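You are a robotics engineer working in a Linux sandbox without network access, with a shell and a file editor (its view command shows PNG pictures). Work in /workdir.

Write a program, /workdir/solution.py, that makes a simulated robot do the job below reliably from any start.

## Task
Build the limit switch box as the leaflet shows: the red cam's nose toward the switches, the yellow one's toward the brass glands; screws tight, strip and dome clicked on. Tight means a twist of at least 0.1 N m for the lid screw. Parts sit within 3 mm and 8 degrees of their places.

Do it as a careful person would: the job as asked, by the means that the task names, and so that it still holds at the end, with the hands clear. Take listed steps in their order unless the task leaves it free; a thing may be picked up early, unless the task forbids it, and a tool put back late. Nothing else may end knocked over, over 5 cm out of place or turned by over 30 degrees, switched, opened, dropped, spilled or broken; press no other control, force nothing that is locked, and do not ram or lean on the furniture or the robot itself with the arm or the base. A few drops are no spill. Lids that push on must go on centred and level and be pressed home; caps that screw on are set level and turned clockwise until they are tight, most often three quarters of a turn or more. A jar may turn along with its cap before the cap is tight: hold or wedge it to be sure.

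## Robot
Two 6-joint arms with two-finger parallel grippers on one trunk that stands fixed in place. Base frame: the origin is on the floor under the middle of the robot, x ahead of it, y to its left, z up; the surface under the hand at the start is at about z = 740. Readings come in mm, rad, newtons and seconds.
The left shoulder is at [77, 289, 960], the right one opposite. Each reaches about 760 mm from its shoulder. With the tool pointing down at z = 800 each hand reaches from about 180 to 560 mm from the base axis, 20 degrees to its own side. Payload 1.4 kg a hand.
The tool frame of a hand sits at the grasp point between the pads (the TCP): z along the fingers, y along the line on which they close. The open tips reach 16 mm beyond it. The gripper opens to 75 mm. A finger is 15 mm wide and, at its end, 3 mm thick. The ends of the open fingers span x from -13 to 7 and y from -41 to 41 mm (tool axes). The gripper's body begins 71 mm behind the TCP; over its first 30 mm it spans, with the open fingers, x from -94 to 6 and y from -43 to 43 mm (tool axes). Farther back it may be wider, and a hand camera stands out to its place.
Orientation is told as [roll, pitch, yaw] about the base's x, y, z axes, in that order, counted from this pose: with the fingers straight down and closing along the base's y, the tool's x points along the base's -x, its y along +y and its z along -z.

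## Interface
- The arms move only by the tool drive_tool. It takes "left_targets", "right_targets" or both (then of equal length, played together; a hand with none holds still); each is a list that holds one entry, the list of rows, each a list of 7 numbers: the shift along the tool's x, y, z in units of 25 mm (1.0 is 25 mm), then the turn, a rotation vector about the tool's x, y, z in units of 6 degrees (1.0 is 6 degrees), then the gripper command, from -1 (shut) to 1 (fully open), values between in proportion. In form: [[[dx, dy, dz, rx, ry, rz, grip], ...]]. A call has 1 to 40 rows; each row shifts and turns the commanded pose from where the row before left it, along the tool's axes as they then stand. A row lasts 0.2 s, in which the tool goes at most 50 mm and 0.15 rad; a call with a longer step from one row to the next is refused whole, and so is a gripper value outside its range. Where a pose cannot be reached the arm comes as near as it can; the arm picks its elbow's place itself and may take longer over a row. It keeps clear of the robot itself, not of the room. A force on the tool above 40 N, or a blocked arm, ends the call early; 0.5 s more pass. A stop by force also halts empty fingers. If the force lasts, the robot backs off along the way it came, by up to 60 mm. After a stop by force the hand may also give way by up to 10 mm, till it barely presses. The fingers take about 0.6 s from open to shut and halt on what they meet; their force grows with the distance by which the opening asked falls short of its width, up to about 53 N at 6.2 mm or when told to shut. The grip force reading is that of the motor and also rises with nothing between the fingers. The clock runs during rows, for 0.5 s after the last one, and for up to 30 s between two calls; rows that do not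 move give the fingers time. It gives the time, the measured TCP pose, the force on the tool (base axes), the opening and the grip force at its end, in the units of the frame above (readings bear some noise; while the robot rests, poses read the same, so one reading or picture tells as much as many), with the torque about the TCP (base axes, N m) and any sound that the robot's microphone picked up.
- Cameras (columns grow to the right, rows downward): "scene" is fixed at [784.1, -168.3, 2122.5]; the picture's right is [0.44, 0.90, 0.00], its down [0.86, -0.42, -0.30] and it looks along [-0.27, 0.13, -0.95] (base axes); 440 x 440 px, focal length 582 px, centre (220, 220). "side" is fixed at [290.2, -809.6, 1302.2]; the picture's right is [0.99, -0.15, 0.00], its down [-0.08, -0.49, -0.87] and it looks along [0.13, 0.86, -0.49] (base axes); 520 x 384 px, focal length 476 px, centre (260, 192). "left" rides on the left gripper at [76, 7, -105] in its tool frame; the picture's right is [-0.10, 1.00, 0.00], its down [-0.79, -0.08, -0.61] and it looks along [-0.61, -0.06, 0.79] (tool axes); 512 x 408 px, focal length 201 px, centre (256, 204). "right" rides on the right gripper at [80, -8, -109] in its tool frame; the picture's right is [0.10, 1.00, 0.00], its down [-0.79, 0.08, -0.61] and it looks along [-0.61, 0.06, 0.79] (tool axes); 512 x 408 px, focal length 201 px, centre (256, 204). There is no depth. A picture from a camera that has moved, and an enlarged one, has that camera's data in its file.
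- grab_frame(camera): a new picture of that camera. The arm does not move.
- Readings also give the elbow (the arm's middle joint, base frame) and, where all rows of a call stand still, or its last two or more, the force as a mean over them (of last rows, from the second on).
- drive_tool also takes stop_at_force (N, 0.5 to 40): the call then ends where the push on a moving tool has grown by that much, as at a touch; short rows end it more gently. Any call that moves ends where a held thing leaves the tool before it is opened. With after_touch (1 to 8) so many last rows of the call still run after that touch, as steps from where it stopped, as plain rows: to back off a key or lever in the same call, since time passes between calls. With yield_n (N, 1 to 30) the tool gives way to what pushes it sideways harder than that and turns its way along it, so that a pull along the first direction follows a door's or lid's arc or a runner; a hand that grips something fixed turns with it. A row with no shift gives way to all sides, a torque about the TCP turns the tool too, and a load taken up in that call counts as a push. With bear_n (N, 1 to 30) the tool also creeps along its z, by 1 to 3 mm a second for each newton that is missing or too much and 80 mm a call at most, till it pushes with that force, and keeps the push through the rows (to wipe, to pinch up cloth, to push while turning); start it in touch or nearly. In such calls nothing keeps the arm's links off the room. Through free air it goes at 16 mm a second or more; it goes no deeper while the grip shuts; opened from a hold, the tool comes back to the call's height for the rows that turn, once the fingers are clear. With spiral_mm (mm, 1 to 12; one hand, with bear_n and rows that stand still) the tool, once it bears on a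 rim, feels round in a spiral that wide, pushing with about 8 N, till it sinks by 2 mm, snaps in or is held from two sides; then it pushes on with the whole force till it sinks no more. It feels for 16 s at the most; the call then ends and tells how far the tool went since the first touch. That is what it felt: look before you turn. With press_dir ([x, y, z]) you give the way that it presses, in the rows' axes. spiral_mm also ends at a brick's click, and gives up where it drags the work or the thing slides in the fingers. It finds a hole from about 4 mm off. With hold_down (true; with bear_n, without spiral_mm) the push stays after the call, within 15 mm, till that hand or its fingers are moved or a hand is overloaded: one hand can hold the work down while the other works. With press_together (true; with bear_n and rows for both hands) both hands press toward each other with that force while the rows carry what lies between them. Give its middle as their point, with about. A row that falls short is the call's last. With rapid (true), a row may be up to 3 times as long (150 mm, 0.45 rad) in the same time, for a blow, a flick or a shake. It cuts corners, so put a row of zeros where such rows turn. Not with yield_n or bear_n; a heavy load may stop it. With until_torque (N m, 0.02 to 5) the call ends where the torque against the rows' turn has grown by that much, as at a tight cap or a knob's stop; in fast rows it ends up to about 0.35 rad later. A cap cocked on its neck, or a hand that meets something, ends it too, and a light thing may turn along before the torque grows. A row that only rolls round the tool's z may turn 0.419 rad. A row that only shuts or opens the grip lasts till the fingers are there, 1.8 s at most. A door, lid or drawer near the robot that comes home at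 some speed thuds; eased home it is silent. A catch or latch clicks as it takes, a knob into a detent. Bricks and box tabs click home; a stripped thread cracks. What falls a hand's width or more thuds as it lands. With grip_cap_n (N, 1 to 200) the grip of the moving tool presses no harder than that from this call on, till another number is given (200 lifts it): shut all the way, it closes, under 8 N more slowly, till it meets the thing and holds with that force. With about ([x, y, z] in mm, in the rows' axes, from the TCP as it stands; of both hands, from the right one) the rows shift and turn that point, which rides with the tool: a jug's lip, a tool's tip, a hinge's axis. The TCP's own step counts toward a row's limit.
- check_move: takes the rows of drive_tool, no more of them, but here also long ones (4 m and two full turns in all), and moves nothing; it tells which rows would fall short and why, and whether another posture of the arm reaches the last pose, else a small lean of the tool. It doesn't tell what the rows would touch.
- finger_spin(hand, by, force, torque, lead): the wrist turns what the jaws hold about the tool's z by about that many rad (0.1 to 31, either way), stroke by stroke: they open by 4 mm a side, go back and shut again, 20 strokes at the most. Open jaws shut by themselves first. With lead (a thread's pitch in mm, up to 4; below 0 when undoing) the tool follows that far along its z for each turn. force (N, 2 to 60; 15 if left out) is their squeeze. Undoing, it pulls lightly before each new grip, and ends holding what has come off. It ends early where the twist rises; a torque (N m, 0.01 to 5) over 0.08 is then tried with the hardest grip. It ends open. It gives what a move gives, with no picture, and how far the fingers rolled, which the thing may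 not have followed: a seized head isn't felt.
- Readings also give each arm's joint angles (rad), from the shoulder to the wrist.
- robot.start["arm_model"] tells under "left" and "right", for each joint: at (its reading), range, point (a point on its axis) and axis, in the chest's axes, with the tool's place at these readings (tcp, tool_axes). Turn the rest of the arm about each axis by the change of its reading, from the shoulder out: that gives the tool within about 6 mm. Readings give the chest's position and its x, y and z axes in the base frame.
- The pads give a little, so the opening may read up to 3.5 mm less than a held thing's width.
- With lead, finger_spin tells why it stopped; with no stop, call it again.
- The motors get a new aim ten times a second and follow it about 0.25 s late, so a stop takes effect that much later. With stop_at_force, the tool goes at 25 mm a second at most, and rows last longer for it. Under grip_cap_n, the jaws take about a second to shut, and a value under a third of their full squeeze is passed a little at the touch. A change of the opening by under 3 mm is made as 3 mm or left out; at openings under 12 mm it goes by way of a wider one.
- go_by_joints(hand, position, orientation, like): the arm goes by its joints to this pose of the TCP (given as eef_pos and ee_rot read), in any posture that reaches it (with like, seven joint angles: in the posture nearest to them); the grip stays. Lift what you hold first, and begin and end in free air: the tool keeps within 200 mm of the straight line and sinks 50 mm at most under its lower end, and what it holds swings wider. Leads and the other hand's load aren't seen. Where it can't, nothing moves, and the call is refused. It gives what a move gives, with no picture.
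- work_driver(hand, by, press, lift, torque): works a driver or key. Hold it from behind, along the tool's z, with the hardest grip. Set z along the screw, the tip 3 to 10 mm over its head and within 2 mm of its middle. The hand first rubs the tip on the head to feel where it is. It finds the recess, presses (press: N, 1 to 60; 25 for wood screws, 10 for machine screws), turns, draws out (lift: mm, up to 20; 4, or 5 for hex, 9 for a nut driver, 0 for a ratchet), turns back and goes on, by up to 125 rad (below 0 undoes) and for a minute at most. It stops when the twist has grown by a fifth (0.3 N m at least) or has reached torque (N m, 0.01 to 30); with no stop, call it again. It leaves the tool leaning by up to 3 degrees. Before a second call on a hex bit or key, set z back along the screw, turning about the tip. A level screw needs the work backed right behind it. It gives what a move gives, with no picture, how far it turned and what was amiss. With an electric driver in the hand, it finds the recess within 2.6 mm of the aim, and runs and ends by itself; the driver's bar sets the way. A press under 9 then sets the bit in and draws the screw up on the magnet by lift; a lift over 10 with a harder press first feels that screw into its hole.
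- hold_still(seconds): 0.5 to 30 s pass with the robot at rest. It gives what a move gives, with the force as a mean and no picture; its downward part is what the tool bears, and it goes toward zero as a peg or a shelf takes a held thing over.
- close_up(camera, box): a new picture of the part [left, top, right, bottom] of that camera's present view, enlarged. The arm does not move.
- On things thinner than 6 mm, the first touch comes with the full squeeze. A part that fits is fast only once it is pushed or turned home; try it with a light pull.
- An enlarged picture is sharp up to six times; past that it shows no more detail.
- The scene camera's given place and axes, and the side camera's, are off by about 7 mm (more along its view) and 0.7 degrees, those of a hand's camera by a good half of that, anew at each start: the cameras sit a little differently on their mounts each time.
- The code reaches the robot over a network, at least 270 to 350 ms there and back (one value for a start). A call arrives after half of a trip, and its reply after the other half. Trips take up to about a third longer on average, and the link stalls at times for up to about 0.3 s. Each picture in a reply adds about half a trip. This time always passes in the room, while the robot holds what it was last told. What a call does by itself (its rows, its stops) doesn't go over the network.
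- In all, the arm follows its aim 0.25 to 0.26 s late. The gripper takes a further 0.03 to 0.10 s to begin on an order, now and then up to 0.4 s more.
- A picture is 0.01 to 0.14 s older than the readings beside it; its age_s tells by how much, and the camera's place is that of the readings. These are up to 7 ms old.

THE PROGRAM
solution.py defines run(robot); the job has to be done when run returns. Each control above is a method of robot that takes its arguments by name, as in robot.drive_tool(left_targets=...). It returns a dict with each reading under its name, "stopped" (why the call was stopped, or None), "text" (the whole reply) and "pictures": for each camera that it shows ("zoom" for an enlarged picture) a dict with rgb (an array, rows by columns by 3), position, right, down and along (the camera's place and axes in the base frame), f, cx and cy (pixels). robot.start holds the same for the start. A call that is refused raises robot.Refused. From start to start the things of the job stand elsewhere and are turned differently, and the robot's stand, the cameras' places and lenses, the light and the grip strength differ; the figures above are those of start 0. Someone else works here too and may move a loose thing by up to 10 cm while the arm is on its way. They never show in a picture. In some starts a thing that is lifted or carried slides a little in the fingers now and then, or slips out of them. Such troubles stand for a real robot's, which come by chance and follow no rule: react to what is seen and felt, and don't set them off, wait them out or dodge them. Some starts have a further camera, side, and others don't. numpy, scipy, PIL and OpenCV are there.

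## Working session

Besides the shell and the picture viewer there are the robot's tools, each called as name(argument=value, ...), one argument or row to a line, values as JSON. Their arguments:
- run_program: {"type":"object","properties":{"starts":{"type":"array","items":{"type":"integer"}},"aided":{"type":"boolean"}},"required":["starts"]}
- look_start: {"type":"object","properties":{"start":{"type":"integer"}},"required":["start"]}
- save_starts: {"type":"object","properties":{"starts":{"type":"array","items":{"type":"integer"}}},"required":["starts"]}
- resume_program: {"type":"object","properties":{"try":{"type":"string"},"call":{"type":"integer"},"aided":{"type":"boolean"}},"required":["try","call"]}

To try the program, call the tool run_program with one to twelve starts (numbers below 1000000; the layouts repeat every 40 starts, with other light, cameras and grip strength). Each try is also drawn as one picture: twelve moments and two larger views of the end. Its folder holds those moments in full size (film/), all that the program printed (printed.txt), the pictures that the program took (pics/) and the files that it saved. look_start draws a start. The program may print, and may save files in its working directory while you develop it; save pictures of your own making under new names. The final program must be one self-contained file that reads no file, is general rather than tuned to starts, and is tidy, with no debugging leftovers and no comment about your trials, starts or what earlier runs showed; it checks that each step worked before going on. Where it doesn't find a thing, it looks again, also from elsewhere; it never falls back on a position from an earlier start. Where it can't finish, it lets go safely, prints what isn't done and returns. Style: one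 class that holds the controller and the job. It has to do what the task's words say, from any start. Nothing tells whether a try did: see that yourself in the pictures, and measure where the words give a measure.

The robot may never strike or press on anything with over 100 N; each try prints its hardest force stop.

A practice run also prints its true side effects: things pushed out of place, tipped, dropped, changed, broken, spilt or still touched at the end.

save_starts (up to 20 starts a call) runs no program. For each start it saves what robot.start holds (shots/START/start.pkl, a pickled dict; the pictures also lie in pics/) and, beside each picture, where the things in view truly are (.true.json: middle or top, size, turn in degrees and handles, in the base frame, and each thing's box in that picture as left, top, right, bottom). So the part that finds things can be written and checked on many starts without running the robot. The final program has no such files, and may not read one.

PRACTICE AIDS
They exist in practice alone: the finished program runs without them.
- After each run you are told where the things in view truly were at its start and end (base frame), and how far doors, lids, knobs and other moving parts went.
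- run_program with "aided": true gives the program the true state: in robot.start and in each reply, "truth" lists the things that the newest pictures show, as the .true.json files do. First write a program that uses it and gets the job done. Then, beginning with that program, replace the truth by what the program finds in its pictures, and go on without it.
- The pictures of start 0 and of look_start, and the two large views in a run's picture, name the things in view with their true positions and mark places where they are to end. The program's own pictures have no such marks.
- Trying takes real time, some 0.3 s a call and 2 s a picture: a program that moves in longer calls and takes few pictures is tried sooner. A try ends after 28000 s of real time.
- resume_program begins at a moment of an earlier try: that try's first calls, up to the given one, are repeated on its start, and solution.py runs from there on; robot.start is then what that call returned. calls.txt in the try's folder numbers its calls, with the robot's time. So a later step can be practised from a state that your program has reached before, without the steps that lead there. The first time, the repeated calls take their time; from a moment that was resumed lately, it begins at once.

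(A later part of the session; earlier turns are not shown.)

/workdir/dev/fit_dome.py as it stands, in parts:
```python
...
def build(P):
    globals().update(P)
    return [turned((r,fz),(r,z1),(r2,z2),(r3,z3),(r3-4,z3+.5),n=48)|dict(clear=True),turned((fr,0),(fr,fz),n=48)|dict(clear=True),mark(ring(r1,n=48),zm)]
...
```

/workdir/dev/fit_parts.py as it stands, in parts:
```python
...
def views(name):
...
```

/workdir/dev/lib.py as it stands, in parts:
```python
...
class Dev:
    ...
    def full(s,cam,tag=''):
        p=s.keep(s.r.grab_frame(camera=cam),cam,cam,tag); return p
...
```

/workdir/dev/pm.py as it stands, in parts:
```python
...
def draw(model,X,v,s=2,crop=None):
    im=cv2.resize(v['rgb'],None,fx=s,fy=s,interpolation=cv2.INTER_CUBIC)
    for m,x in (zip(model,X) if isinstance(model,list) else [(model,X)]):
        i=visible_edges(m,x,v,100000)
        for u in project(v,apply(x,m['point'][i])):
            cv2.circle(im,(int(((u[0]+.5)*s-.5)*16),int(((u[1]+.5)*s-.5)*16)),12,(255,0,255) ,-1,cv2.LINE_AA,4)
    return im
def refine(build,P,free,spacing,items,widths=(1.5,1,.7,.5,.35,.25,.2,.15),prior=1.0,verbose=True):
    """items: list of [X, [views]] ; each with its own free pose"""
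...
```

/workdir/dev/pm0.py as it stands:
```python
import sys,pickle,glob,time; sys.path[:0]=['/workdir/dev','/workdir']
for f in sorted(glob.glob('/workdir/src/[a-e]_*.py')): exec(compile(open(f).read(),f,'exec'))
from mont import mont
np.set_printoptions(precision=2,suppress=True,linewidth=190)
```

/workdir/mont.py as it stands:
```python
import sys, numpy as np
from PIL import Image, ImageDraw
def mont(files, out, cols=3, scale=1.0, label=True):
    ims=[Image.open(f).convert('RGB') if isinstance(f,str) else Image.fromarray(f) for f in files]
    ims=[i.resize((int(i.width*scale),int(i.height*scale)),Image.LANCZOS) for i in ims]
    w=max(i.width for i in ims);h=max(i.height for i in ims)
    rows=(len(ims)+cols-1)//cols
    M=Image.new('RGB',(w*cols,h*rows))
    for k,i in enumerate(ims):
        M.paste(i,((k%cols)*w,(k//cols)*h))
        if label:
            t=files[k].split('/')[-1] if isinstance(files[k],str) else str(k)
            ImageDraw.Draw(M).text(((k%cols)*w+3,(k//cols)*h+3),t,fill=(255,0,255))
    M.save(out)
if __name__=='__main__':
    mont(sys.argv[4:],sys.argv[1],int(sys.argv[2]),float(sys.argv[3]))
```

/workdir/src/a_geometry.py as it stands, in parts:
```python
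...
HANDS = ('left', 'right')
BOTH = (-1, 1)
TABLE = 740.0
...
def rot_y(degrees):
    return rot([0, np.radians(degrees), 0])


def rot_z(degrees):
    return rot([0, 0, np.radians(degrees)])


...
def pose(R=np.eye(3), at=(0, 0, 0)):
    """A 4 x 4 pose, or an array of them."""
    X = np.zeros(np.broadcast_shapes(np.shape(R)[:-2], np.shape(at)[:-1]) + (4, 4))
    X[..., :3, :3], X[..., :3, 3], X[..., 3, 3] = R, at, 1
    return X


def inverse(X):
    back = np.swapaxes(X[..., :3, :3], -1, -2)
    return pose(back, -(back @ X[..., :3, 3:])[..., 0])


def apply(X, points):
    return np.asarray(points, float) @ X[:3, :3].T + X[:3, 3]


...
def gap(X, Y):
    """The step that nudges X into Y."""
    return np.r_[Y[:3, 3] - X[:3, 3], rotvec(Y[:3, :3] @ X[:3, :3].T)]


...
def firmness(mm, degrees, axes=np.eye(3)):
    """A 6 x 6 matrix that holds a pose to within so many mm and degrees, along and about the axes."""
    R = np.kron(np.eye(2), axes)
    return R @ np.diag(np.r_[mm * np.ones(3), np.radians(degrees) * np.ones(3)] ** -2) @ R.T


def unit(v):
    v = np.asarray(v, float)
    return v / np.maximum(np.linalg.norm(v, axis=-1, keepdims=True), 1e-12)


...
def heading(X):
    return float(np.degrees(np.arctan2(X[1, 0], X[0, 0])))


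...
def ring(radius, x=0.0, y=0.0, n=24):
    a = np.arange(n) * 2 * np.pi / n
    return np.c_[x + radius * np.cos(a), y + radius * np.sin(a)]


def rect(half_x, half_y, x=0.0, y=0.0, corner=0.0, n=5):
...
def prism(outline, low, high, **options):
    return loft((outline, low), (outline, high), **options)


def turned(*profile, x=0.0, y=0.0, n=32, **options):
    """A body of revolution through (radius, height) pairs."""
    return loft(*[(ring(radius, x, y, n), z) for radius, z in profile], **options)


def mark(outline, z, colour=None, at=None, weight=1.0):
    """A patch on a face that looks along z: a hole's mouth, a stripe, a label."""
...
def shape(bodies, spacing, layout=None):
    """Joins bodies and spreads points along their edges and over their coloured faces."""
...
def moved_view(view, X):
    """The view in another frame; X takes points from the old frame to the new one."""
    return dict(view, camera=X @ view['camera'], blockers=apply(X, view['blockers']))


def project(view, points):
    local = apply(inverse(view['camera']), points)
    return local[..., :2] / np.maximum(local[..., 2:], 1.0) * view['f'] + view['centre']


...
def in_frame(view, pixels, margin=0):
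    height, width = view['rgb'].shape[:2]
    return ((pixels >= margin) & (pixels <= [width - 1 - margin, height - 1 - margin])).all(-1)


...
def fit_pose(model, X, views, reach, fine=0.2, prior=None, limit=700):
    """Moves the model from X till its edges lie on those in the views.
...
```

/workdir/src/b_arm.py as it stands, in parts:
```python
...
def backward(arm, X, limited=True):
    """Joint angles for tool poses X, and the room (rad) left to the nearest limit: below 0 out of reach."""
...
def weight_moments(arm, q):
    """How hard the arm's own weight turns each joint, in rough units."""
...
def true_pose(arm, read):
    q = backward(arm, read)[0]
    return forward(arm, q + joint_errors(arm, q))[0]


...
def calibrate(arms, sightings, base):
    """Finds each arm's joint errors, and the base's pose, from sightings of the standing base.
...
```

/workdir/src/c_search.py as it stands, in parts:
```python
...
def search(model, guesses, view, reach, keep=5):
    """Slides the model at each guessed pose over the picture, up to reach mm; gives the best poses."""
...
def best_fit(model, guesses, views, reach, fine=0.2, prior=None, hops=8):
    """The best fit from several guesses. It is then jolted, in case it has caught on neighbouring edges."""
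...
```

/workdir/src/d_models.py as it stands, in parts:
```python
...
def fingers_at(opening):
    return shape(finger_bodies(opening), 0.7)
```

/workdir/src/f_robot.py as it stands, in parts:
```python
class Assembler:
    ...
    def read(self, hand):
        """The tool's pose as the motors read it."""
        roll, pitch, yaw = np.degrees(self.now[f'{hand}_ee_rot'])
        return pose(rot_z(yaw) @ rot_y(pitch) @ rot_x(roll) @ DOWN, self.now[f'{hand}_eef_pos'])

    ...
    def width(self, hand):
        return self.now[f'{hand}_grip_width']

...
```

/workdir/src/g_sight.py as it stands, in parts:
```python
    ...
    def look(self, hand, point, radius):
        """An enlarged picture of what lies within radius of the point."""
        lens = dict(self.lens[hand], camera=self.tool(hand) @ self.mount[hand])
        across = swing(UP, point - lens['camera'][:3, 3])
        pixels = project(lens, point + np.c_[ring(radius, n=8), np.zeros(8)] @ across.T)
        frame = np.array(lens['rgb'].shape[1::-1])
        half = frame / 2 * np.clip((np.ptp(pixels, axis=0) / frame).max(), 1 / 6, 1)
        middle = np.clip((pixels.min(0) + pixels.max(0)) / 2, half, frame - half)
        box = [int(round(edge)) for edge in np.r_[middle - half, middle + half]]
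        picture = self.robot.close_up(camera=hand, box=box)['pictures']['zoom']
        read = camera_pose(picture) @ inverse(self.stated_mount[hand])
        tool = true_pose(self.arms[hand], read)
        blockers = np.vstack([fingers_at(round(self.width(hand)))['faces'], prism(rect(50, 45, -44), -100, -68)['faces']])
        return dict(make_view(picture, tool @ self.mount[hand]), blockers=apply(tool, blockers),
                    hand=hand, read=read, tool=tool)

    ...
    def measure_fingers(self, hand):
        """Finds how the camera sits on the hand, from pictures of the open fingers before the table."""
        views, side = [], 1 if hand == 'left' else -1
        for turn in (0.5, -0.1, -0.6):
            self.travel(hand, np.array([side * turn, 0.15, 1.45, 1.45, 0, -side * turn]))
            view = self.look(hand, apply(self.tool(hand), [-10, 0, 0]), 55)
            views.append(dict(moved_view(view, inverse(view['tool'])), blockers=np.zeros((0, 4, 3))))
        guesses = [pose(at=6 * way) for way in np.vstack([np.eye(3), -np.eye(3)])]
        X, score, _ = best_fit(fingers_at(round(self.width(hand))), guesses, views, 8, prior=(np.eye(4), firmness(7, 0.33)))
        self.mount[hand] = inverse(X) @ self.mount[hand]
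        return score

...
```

```bash
cd /workdir && export OMP_NUM_THREADS=1 OPENBLAS_NUM_THREADS=1; sed -i "s/odd = \[l for l in r\['text'\].split('\\\\n') if not l.startswith(('time', 'left_', 'right_', 'chest', 'truth'))\]/odd = [l for l in r['text'].split('\\\\n') if not l.startswith(('time', 'left_', 'right_', 'chest', 'truth')) and 'joints allow' not in l]/" dev/tail.py; grep -c "joints allow" dev/tail.py
cat >> dev/pm.py <<'E'
def loadview(run,n):
    k=pickle.load(open(f'/workdir/runs/{run}/views/{n:04d}.pkl','rb')); rgb=cv2.imdecode(k.pop('jpg'),1)
    return dict(k,rgb=rgb,image=np.log(rgb.astype(np.float32)+12),blurred={})
def allviews(run,tag=None):
    out=[]
    for f in sorted(glob.glob(f'/workdir/runs/{run}/views/*.pkl')):
        if tag is None or pickle.load(open(f,'rb'))['tag']==tag: out.append(loadview(run,int(f[-8:-4])))
    return out
def state(run,label): return pickle.load(open(f'/workdir/runs/{run}/state_{label}.pkl','rb'))[0]
E
cat > /tmp/t.py <<'E'
import sys; sys.path.insert(0,'/workdir/dev')
from pm import *
for s in (0,):
    S=state(f'011_start{s}','cal'); B,m=calibrate(S['arms'],S['sightings'],S['things']['base']['X'])
    si=sorted(S['sightings'],key=lambda x:x[0])
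    for x,r in zip(si,m):
        q=backward(S['arms'][x[0]],x[1])[0]; print(x[0][0],q,weight_moments(S['arms'][x[0]],q)[1:],r)
    for h in HANDS: print(S['arms'][h]['errors'].ravel())
V=allviews('011_start0','finger')
M=fingers_at(75); S=state('011_start0','cal')
ims=[]
for v in V[:6]:
    v['camera']=S['mount'][v['hand']]; v['blockers']=np.zeros((0,4,3)); ims.append(draw(M,np.eye(4),v,1.2))
mont(ims,'/tmp/m.png',3,1)
E
python3 /tmp/t.py
```

```text
1
l [-0.14  0.04  1.47  1.25 -0.37 -0.21] [ 4.48  4.24  0.4   0.17 -0.02] [-0.95  0.72 -0.78  0.86  1.12 -1.66]
l [-1.21  0.13  1.68  1.15  0.46 -0.25] [ 5.04  4.17  0.13 -0.27  0.04] [ 2.12 -1.12 -0.32 -1.91  2.91  0.92]
l [-1.22 -0.11  2.5   0.14  0.78 -1.17] [ 3.24  3.96  0.59 -0.37  0.07] [ 2.93 -4.51  0.8  -0.96  0.23  4.1 ]
l [-0.59 -0.34  2.09  0.82  0.03 -1.65] [ 2.53  4.74  0.71 -0.09  0.05] [-1.08 -0.06 -0.58  1.38 -1.98  2.72]
l [-0.63  0.92  0.7   1.42 -0.09 -0.26] [ 9.28  4.01  0.05  0.03 -0.01] [-0.61 -1.09 -0.24 -1.93  1.41 -1.38]
l [-0.59  0.2   2.09  0.32  0.37  1.86] [ 5.58  4.28  0.69 -0.11 -0.05] [ 3.14 15.05 -0.77 -3.66 -0.9  -0.54]
l [-0.64  0.56  1.25  1.31  0.32  1.89] [ 7.61  4.1   0.06 -0.1  -0.01] [-4.38 15.79  0.52 -5.95 -0.26 -1.49]
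r [ 0.85  0.02  1.98  0.54 -0.33 -1.52] [4.83 4.71 0.74 0.08 0.05] [ 0.78 -4.43 -0.77 -1.77  2.02 -1.91]
r [0.51 0.52 0.78 1.38 0.25 0.54] [ 7.3   4.03  0.51 -0.09 -0.  ] [ 2.84 -0.91 -0.7   1.02 -0.03  0.01]
r [ 0.93 -0.43  2.42  0.19 -0.05  1.63] [ 2.31  5.04  1.07  0.07 -0.07] [-0.38  0.17  0.91  0.52  1.32 -0.04]
r [ 1.15  0.15  1.9   0.38 -0.43  1.46] [ 5.68  4.7   0.78  0.24 -0.06] [-0.21  0.47  0.95  1.02  1.28  0.37]
r [ 0.3   0.58  1.6   0.59  0.59 -1.06] [ 7.78  4.16  0.39 -0.35  0.05] [-2.44 -0.01 -2.19 -0.28  0.29  0.74]
r [ 1.19  1.02  0.86  0.89 -0.79  0.79] [ 9.97  4.36  0.33  0.41 -0.06] [0.   0.56 1.05 0.25 1.59 0.61]
r [0.57 0.54 1.59 0.69 0.6  1.86] [ 7.65  4.25  0.42 -0.23 -0.04] [-0.14  0.7   0.65  2.98  0.52 -0.14]
[-0.12 -0.94  0.28  0.78 -0.08 -1.86 -0.    0.01 -0.21  0.54  0.2   0.17]
[-1.51 -0.34  0.05 -0.64  0.77  4.16 -0.    0.08  0.18  0.52  0.03  0.22]
```

View /tmp/m.png

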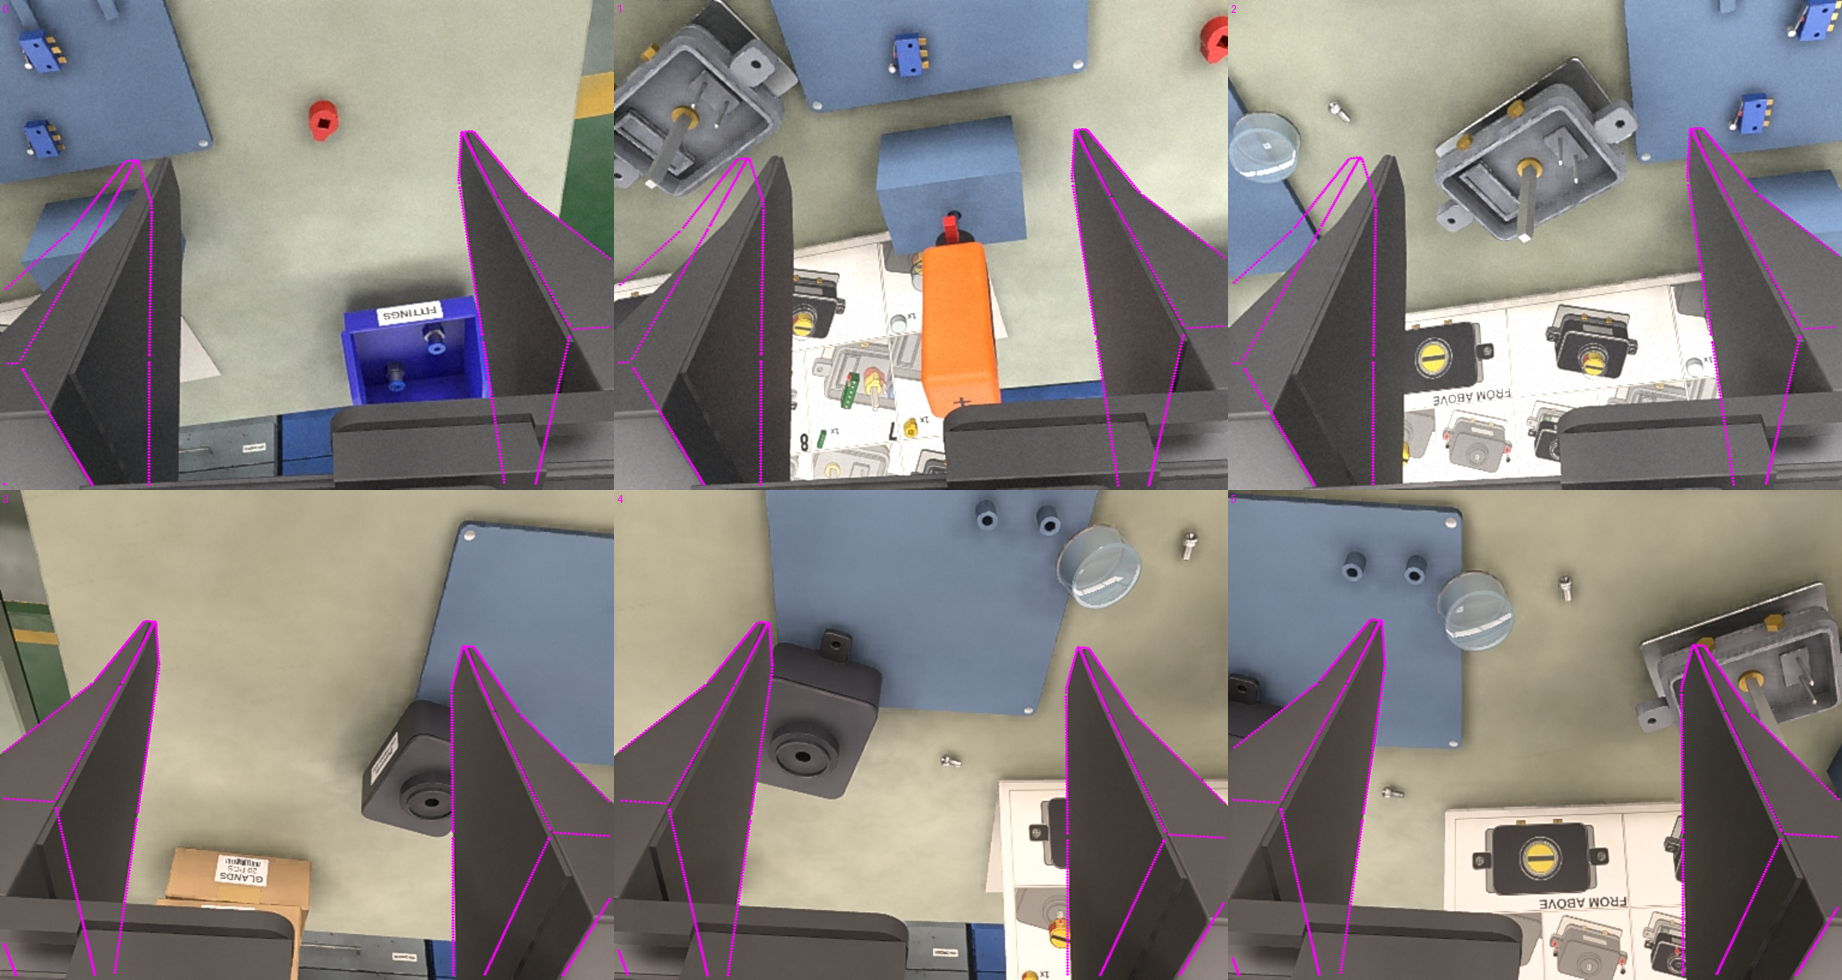

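```bash
cd /workdir && export OMP_NUM_THREADS=1 OPENBLAS_NUM_THREADS=1; cat > /tmp/t.py <<'E'
import sys; sys.path.insert(0,'/workdir/dev')
from pm import *
M=fingers_at(75)
for s in (0,2,6,13,15,17,24,33):
    V=allviews(f'011_start{s}','finger')
    for h in HANDS:
        t0=time.time()
        W=[dict(moved_view(v,inverse(v['tool'])),blockers=np.zeros((0,4,3))) for v in V if v['hand']==h]
        ray=unit(-W[0]['camera'][:3,3])
        G=[search(M,[pose(at=d*ray)],W[0],20,1)[0] for d in (-15,-10,-5,0,5,10,15)]
        G=[pose(at=X[:3,3]+ (X[:3,:3]-np.eye(3))@M['point'].mean(0)) for X in G]
        X,sc,_=best_fit(M,G,W,5,prior=(np.eye(4),firmness(12,.33)),hops=4)
        print(s,h,round(sc,2),gap(np.eye(4),X)*[1,1,1,57,57,57],round(time.time()-t0,1))
def mosaic(run,z=748):
    xs,ys=np.meshgrid(np.arange(150,800,.8),np.arange(630,-630,-.8),indexing='ij'); P=np.stack([xs,ys,0*xs+z],-1)[::-1]
    out=np.zeros(P.shape,np.uint8); best=np.full(P.shape[:2],1e9)
    for v in allviews(run,'cell'):
        u=project(v,P); d=np.abs(P-v['point'])[...,:2].max(-1); ok=in_frame(v,u)&(d<best)&(d<130)
        im=cv2.remap(v['rgb'],u.astype(np.float32),None,1); out[ok]=im[ok]; best[ok]=d[ok]
    return out
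mont([mosaic('011_start13'),mosaic('011_start2')],'/tmp/m.png',1,1)
E
python3 /tmp/t.py
```

```text
0 left 0.43 [-8.16  2.   15.14 -0.18  0.6  -0.09] 0.4
0 right 0.51 [-4.   -0.91  7.37  0.14 -0.09 -0.39] 0.4
2 left 0.57 [ 4.54  0.34 -0.7  -0.2  -0.08  0.11] 0.4
2 right 0.56 [ 0.15 -2.05 -0.34  0.1   0.32 -0.02] 0.4
6 left 0.52 [ 0.87  1.12 -0.84 -0.2  -0.35  0.22] 0.4
6 right 0.54 [ 0.38  3.97 -2.37  0.15  0.02 -0.46] 0.4
13 left 0.61 [-1.38  1.54 -6.57 -0.01 -0.1   0.68] 0.4
13 right 0.52 [-1.37 -0.06 -1.89 -0.21  0.15  0.02] 0.4
15 left 0.57 [-2.85 -1.77 -2.13  0.06 -0.33  0.02] 0.4
15 right 0.53 [-3.19  7.04  0.77 -0.49 -0.42  0.  ] 0.4
17 left 0.56 [-2.82  2.1   4.94  0.15 -0.15  0.07] 0.4
17 right 0.58 [-2.51 -0.31  1.13 -0.06  0.2  -0.42] 0.4
24 left 0.53 [-2.89  0.84  3.11 -0.23  0.07  0.07] 0.4
24 right 0.53 [ 3.28  2.49 -2.97 -0.39 -0.19 -0.2 ] 0.4
33 left 0.53 [-6.9  -1.91  6.96 -0.03 -0.25  0.64] 0.4
33 right 0.6 [ 0.59 -1.07 -3.53  0.02 -0.04  0.02] 0.4
```

View /tmp/m.png

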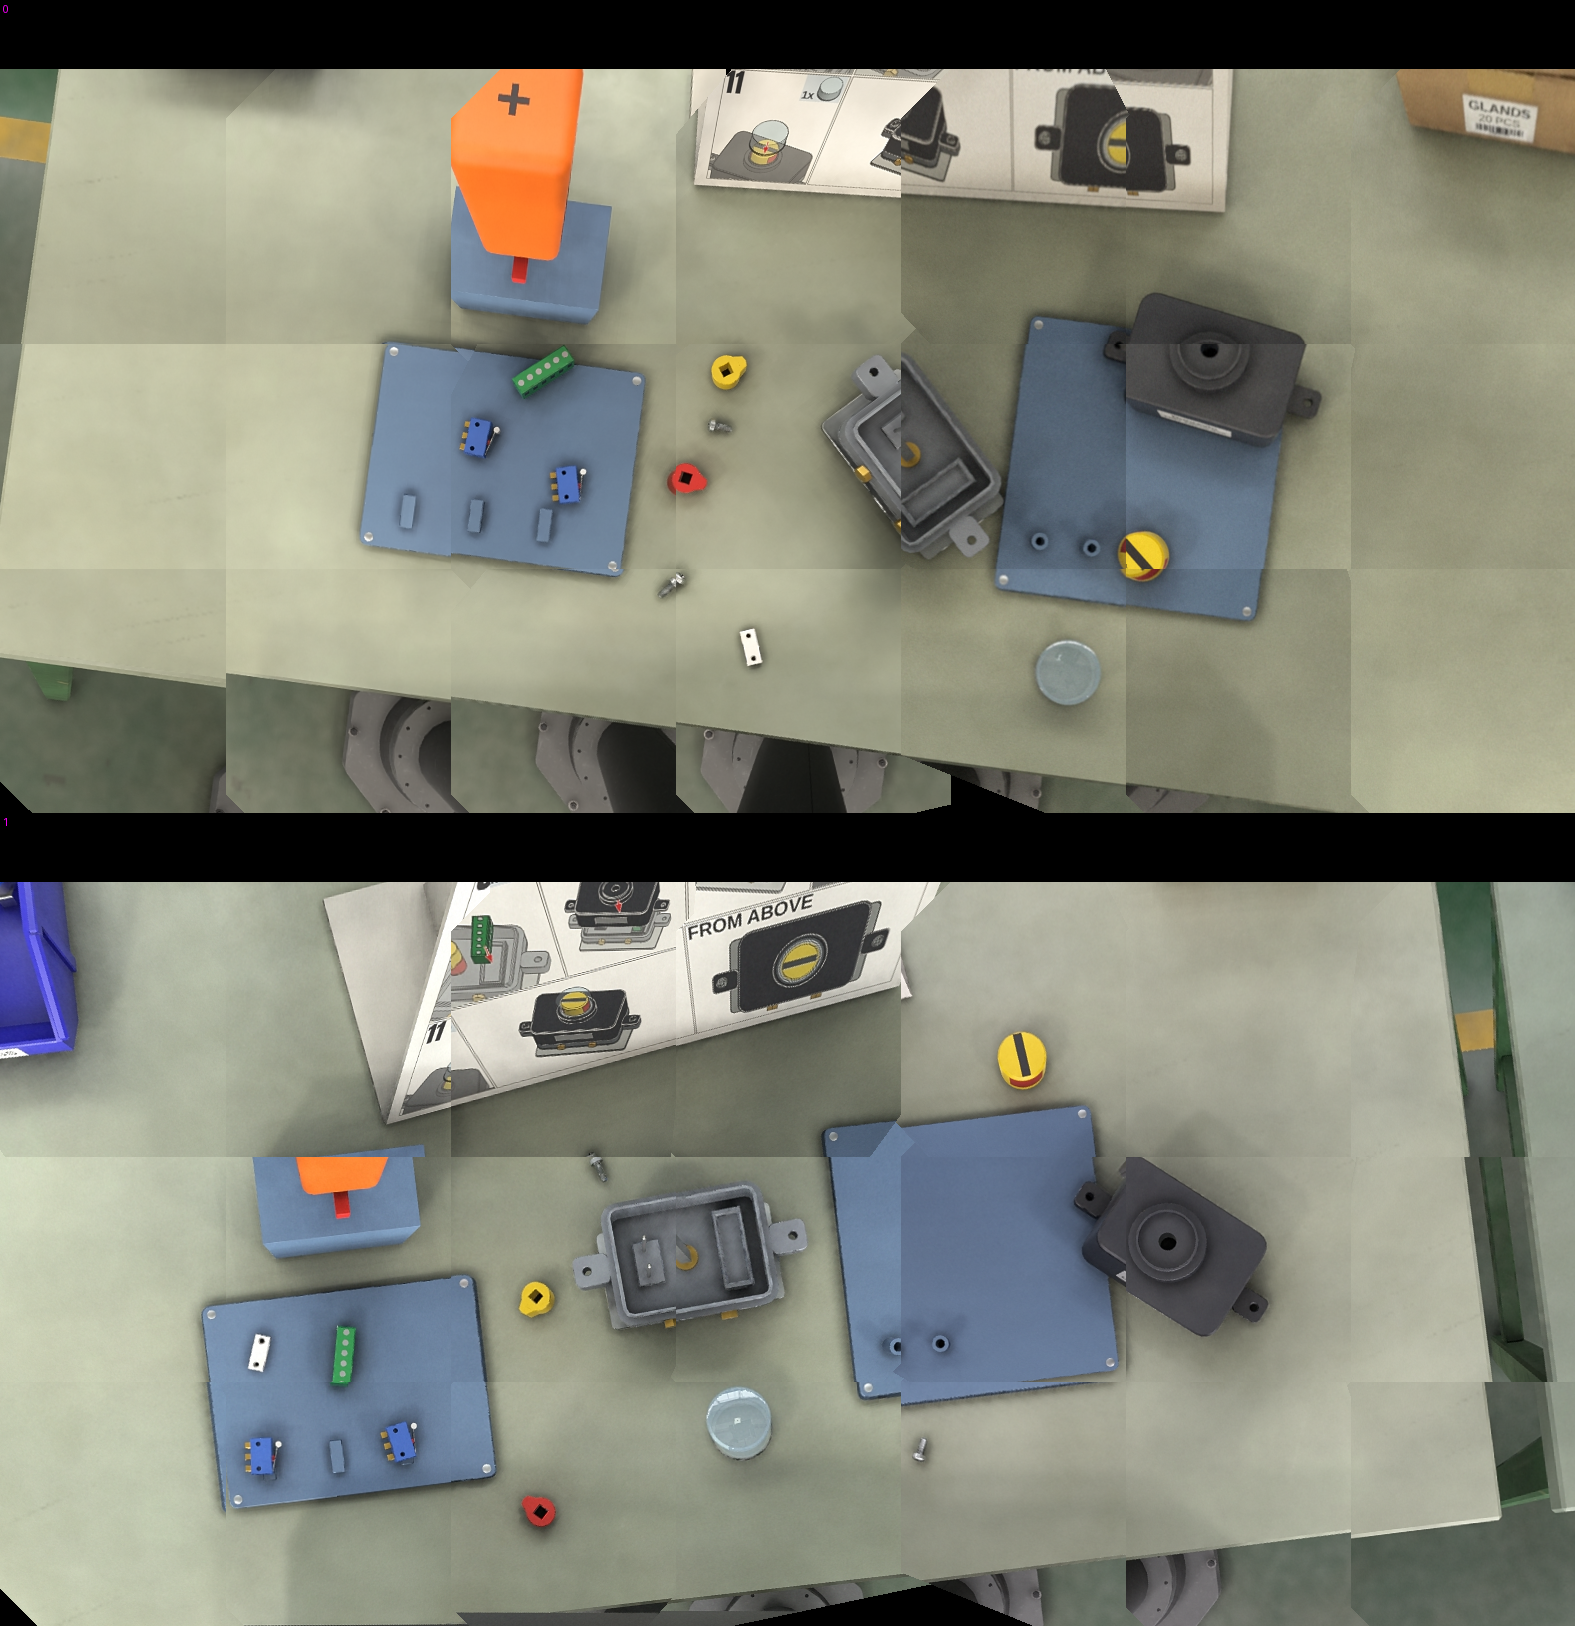

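```bash
cd /workdir && export OMP_NUM_THREADS=1 OPENBLAS_NUM_THREADS=1; python3 - <<'E'
p='/workdir/src/g_sight.py'; s=open(p).read()
s=s.replace('''        guesses = [pose(at=6 * way) for way in np.vstack([np.eye(3), -np.eye(3)])]
        X, score, _ = best_fit(fingers_at(round(self.width(hand))), guesses, views, 8, prior=(np.eye(4), firmness(7, 0.33)))
''','''        fingers, ray = fingers_at(round(self.width(hand))), -unit(self.mount[hand][:3, 3])
        middle = fingers['point'].mean(0)
        guesses = [pose(at=apply(X, middle) - middle) for depth in range(-20, 21, 5)
                   for X in search(fingers, [pose(at=depth * ray)], views[0], 20, 1)]
        X, score, _ = best_fit(fingers, guesses, views, 5, prior=(np.eye(4), firmness(12, 0.33)))
''')
s=s.replace("prism(rect(50, 45, -44), -100, -68)['faces']","prism(rect(52, 60, -44), -100, -62)['faces']")
open(p,'w').write(s)
E
cat > dev/fit_big.py <<'E'
from pm import *
RUNS=['011_start%d'%s for s in (0,2,13,17,24)]
def recal(run):
    """views with the final calibration (finger fit redone)"""
    S=state(run,'cal'); V=allviews(run); M=fingers_at(75); mid=M['point'].mean(0); mount={}
    for h in HANDS:
        W=[dict(moved_view(v,inverse(v['tool'])),blockers=np.zeros((0,4,3))) for v in V if v['hand']==h and v['tag']=='finger']
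        ray=unit(-W[0]['camera'][:3,3])
        G=[pose(at=apply(X,mid)-mid) for d in range(-20,21,5) for X in search(M,[pose(at=d*ray)],W[0],20,1)]
        mount[h]=inverse(best_fit(M,G,W,5,prior=(np.eye(4),firmness(12,.33)))[0])@W[0]['camera']
    si=[(h,r,mount[h]@inverse(S['mount'][h])@x) for h,r,x in S['sightings']]
    B,m=calibrate(S['arms'],si,S['things']['base']['X']); print(run,np.abs(m).mean(0),np.abs(m).max(0))
    for v in V:
        T=true_pose(S['arms'][v['hand']],v['read']); v['blockers']=apply(T@inverse(v['tool']),v['blockers']); v['tool']=T; v['camera']=T@mount[v['hand']]
        for k in('image','blurred'): v.pop(k)
    st=pickle.load(open(f'/workdir/runs/{run}/views/{V[0]["n"]:04d}.pkl','rb'))
    pickle.dump((V,B,S),open(f'/workdir/runs/{run}/recal.pkl','wb'))
def load(run):
    V,B,S=pickle.load(open(f'/workdir/runs/{run}/recal.pkl','rb'))
    for v in V: v.update(image=np.log(v['rgb'].astype(np.float32)+12),blurred={})
    return V,B,S
def truth(k):
    import json
    th={}
    for f in glob.glob(f'/workdir/shots/{k%40}/pics/*.true.json'):
        for t in json.load(open(f))['things']: th[t['name'],tuple(t['centre'])]=t
    out={}
    for t in th.values(): out.setdefault(t['name'],[]).append(t)
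    return out
if __name__=='__main__':
    for r in RUNS: recal(r)
E
cd dev; python3 fit_big.py; cat > /tmp/t.py <<'E'
import sys; sys.path.insert(0,'/workdir/dev')
from fit_big import *
def left(P):
    globals().update(P)
    return [prism(rect(hx,hy,corner=5),0,8,colour='plate'),*[mark(ring(3.7,a*(hx-7),b*(hy-7),12),9.5) for a in BOTH for b in BOTH],*[prism(rect(rx,ry,x0,y0+k*dy),8,rz,weight=3.) for k in(-1,0,1)]]
def right(P):
    globals().update(P)
    return [prism(rect(hx,hy,corner=5),0,8,colour='plate'),*[mark(ring(3.7,a*(hx-7),b*(hy-7),12),9.5) for a in BOTH for b in BOTH],*[b for k in(0,1) for b in(turned((tr,8),(tr,tz),x=x0,y=y0-k*dy,n=16,weight=3.),mark(ring(3.3,x0,y0-k*dy,12),tz,weight=3.))]]
def stand(P):
    globals().update(P)
    return [prism(rect(hx,hy,x0,y0),0,hz,colour='plate'),prism(rect(dx,dy,corner=6),z0,z1,colour='orange')]
def leaf(P):
    globals().update(P)
    return [prism(rect(hx,hy,x=hx),-3,0,colour='white',at=pose(rot_y(-tilt),[0,0,z0]))]
ims=[]
for run in RUNS:
    V,B,S=load(run); T=truth(int(run[9:])); V=[v for v in V if v['tag']!='finger']
    C=[v for v in V if v['tag']=='cell']
    def find(build,P,pts,yaws,reach,sp):
        M=shape(build(P),sp); best=[]
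        for p in pts:
            W=sorted(V,key=lambda v:-in_frame(v,project(v,apply(pose(at=p),M['point']))).mean())[:3]
            for v in W:
                for X in search(M,[pose(rot_z(y),p) for y in yaws],v,reach,2):
                    e=v['camera'][:3,3]; c=apply(X,M['point'].mean(0)); d=c-e; X=pose(rot_z(heading(X)),np.r_[(X[:3,3]+d*(TABLE-X[2,3])/d[2])[:2],TABLE])
                    best.append(fit_pose(M,X,V,14,1.5,(X,firmness([50,50,1],[.3,.3,10])),100)[:2])
        X,s=max(best,key=lambda b:b[1]); it=[[X,V,(X,firmness([50,50,1],[.2,.2,10]))]]
        Q=refine(build,P,list(P),sp,it,widths=(4,3,2,1.5,1.2,1),prior=.02,verbose=False); print(' ',build.__name__,round(s,2),it[0][0][:3,3],round(heading(it[0][0])),{k:round(float(v),1) for k,v in Q.items()})
        return shape(build(Q),sp),it[0][0]
    sw=np.mean([t['centre'] for t in T['micro switch']],0); sw[2]=TABLE; li=np.array(T['switch box lid'][0]['centre']); li[2]=TABLE
    dr=T['electric cross screwdriver'][0]; lf=T['leaflet'][0] if 'leaflet' in T else None
    print(run,dr['centre'],dr['yaw'],lf and (lf['centre'],lf['yaw'],lf['size']))
    R=[find(left,dict(hx=82,hy=106,rx=13,ry=5,x0=-45,y0=15,dy=55,rz=14),[sw],range(-20,21,5),110,2),
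       find(right,dict(hx=110,hy=106,tr=7,tz=24,x0=-70,y0=72,dy=42),[li+[-100,70,0]],range(-20,21,5),130,2),
       find(stand,dict(hx=35,hy=50,x0=0,y0=0,hz=65,dx=21,dy=21,z0=120,z1=226),[[*dr['centre'][:2],TABLE]],[dr['yaw']+90],40,2)]
    if lf: R.append(find(leaf,dict(hx=155,hy=210,tilt=57,z0=3),[np.r_[lf['centre'][:2],TABLE]+rot_z(lf['yaw'])@[0,-96,0]],[lf['yaw']+90],40,4))
    if len(ims)<6: ims+=[draw([r[0] for r in R],[r[1] for r in R],v,1.2) for v in V if v['tag']=='tall']
mont(ims,'/tmp/m.png',3,1)
E
python3 /tmp/t.py
```

```text
011_start0 [0.92 1.28 0.83 1.69 1.02 0.75] [2.67 4.47 2.24 4.6  1.91 2.45]
011_start2 [0.75 0.61 1.14 0.89 1.35 0.81] [2.57 1.48 2.74 2.18 3.25 1.97]
011_start13 [0.57 0.74 0.62 0.88 0.76 0.48] [1.82 1.59 1.63 2.   2.96 1.14]
011_start17 [0.89 0.97 0.82 0.99 0.79 0.54] [3.69 1.97 1.6  2.46 1.47 1.11]
011_start24 [0.61 1.25 0.81 0.88 0.98 0.41] [2.25 3.15 2.33 2.33 2.69 1.35]
011_start0 [556.0, 261.0, 899.0] -87.0 ([746.0, 78.0, 873.0], -82.0, [420.0, 193.0, 265.0])
  left 0.54 [403.62 259.46 738.38] 4 {'hx': 83.2, 'hy': 106.8, 'rx': 12.9, 'ry': 4.5, 'x0': -49.6, 'y0': 17.2, 'dy': 55.2, 'rz': 8.8}
  right 0.49 [ 490.07 -247.06  734.27] 3 {'hx': 110.5, 'hy': 105.4, 'tr': 3.8, 'tz': 27.2, 'x0': -70.4, 'y0': 74.5, 'dy': 40.1}
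  stand 0.46 [554.8  262.69 738.88] 4 {'hx': 35.4, 'hy': 52.1, 'x0': -0.7, 'y0': 0.9, 'hz': 69.0, 'dx': 20.9, 'dy': 19.1, 'z0': 117.5, 'z1': 219.7}
  leaf 0.57 [653.77  63.32 737.79] 7 {'hx': 153.5, 'hy': 211.2, 'tilt': 59.4, 'z0': -0.4}
011_start2 [482.0, 359.0, 899.0] -83.0 ([696.0, 135.0, 873.0], -75.0, [420.0, 193.0, 265.0])
  left 0.61 [338.16 352.06 735.92] 7 {'hx': 82.9, 'hy': 107.8, 'rx': 12.8, 'ry': 5.0, 'x0': -48.4, 'y0': 14.4, 'dy': 55.5, 'rz': 12.2}
  right 0.57 [ 451.62 -147.98  736.08] 7 {'hx': 110.4, 'hy': 105.6, 'tr': 4.7, 'tz': 23.0, 'x0': -68.8, 'y0': 74.6, 'dy': 39.8}
  stand 0.49 [486.55 361.17 738.68] 7 {'hx': 34.5, 'hy': 53.7, 'x0': 1.7, 'y0': 1.4, 'hz': 67.2, 'dx': 20.9, 'dy': 21.5, 'z0': 119.8, 'z1': 223.8}
  leaf 0.6 [609.6  110.95 739.6 ] 16 {'hx': 154.8, 'hy': 210.5, 'tilt': 58.7, 'z0': 1.2}
011_start13 [580.0, 207.0, 899.0] -97.0 ([740.0, -135.0, 873.0], -92.0, [420.0, 193.0, 265.0])
  left 0.56 [434.79 227.62 740.47] -7 {'hx': 84.3, 'hy': 106.1, 'rx': 13.0, 'ry': 5.6, 'x0': -51.6, 'y0': 15.5, 'dy': 54.9, 'rz': 9.3}
  right 0.52 [ 426.37 -283.33  739.99] -8 {'hx': 108.2, 'hy': 105.5, 'tr': 5.2, 'tz': 23.7, 'x0': -70.7, 'y0': 74.7, 'dy': 40.4}
  stand 0.47 [581.54 206.08 738.74] -6 {'hx': 35.0, 'hy': 53.6, 'x0': 5.1, 'y0': -1.0, 'hz': 69.7, 'dx': 19.3, 'dy': 19.8, 'z0': 119.3, 'z1': 224.0}
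  leaf 0.61 [ 644.88 -142.66  738.78] -4 {'hx': 151.9, 'hy': 207.1, 'tilt': 59.6, 'z0': 2.9}
011_start17 [535.0, 163.0, 899.0] -91.0 ([727.0, -102.0, 873.0], -102.0, [420.0, 193.0, 265.0])
  left 0.63 [401.98 171.5  736.52] -2 {'hx': 82.1, 'hy': 107.0, 'rx': 12.6, 'ry': 4.8, 'x0': -49.5, 'y0': 14.5, 'dy': 55.5, 'rz': 8.4}
  right 0.57 [ 441.03 -339.16  733.79] -2 {'hx': 109.1, 'hy': 106.7, 'tr': 4.9, 'tz': 27.4, 'x0': -71.4, 'y0': 76.3, 'dy': 41.4}
  stand 0.53 [550.69 161.61 737.13] -2 {'hx': 34.7, 'hy': 51.9, 'x0': 0.7, 'y0': -2.0, 'hz': 69.7, 'dx': 20.1, 'dy': 21.1, 'z0': 119.3, 'z1': 224.7}
  leaf 0.6 [645.33 -87.83 736.53] -13 {'hx': 151.7, 'hy': 209.7, 'tilt': 58.4, 'z0': 1.4}
011_start24 [464.0, 209.0, 899.0] -85.0 ([685.0, 18.0, 873.0], -82.0, [420.0, 193.0, 265.0])
  left 0.62 [324.39 197.12 738.1 ] 4 {'hx': 82.3, 'hy': 107.4, 'rx': 13.1, 'ry': 5.1, 'x0': -51.5, 'y0': 15.7, 'dy': 55.9, 'rz': 7.8}
  right 0.56 [ 413.46 -307.46  732.28] 4 {'hx': 110.4, 'hy': 105.8, 'tr': 3.0, 'tz': 27.6, 'x0': -69.8, 'y0': 75.0, 'dy': 40.3}
  stand 0.51 [476.56 198.74 738.3 ] 4 {'hx': 34.7, 'hy': 55.0, 'x0': -1.4, 'y0': 3.1, 'hz': 69.3, 'dx': 19.6, 'dy': 19.0, 'z0': 119.7, 'z1': 219.8}
  leaf 0.58 [597.86 -10.07 737.55] 7 {'hx': 152.2, 'hy': 208.4, 'tilt': 58.6, 'z0': 2.9}
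```

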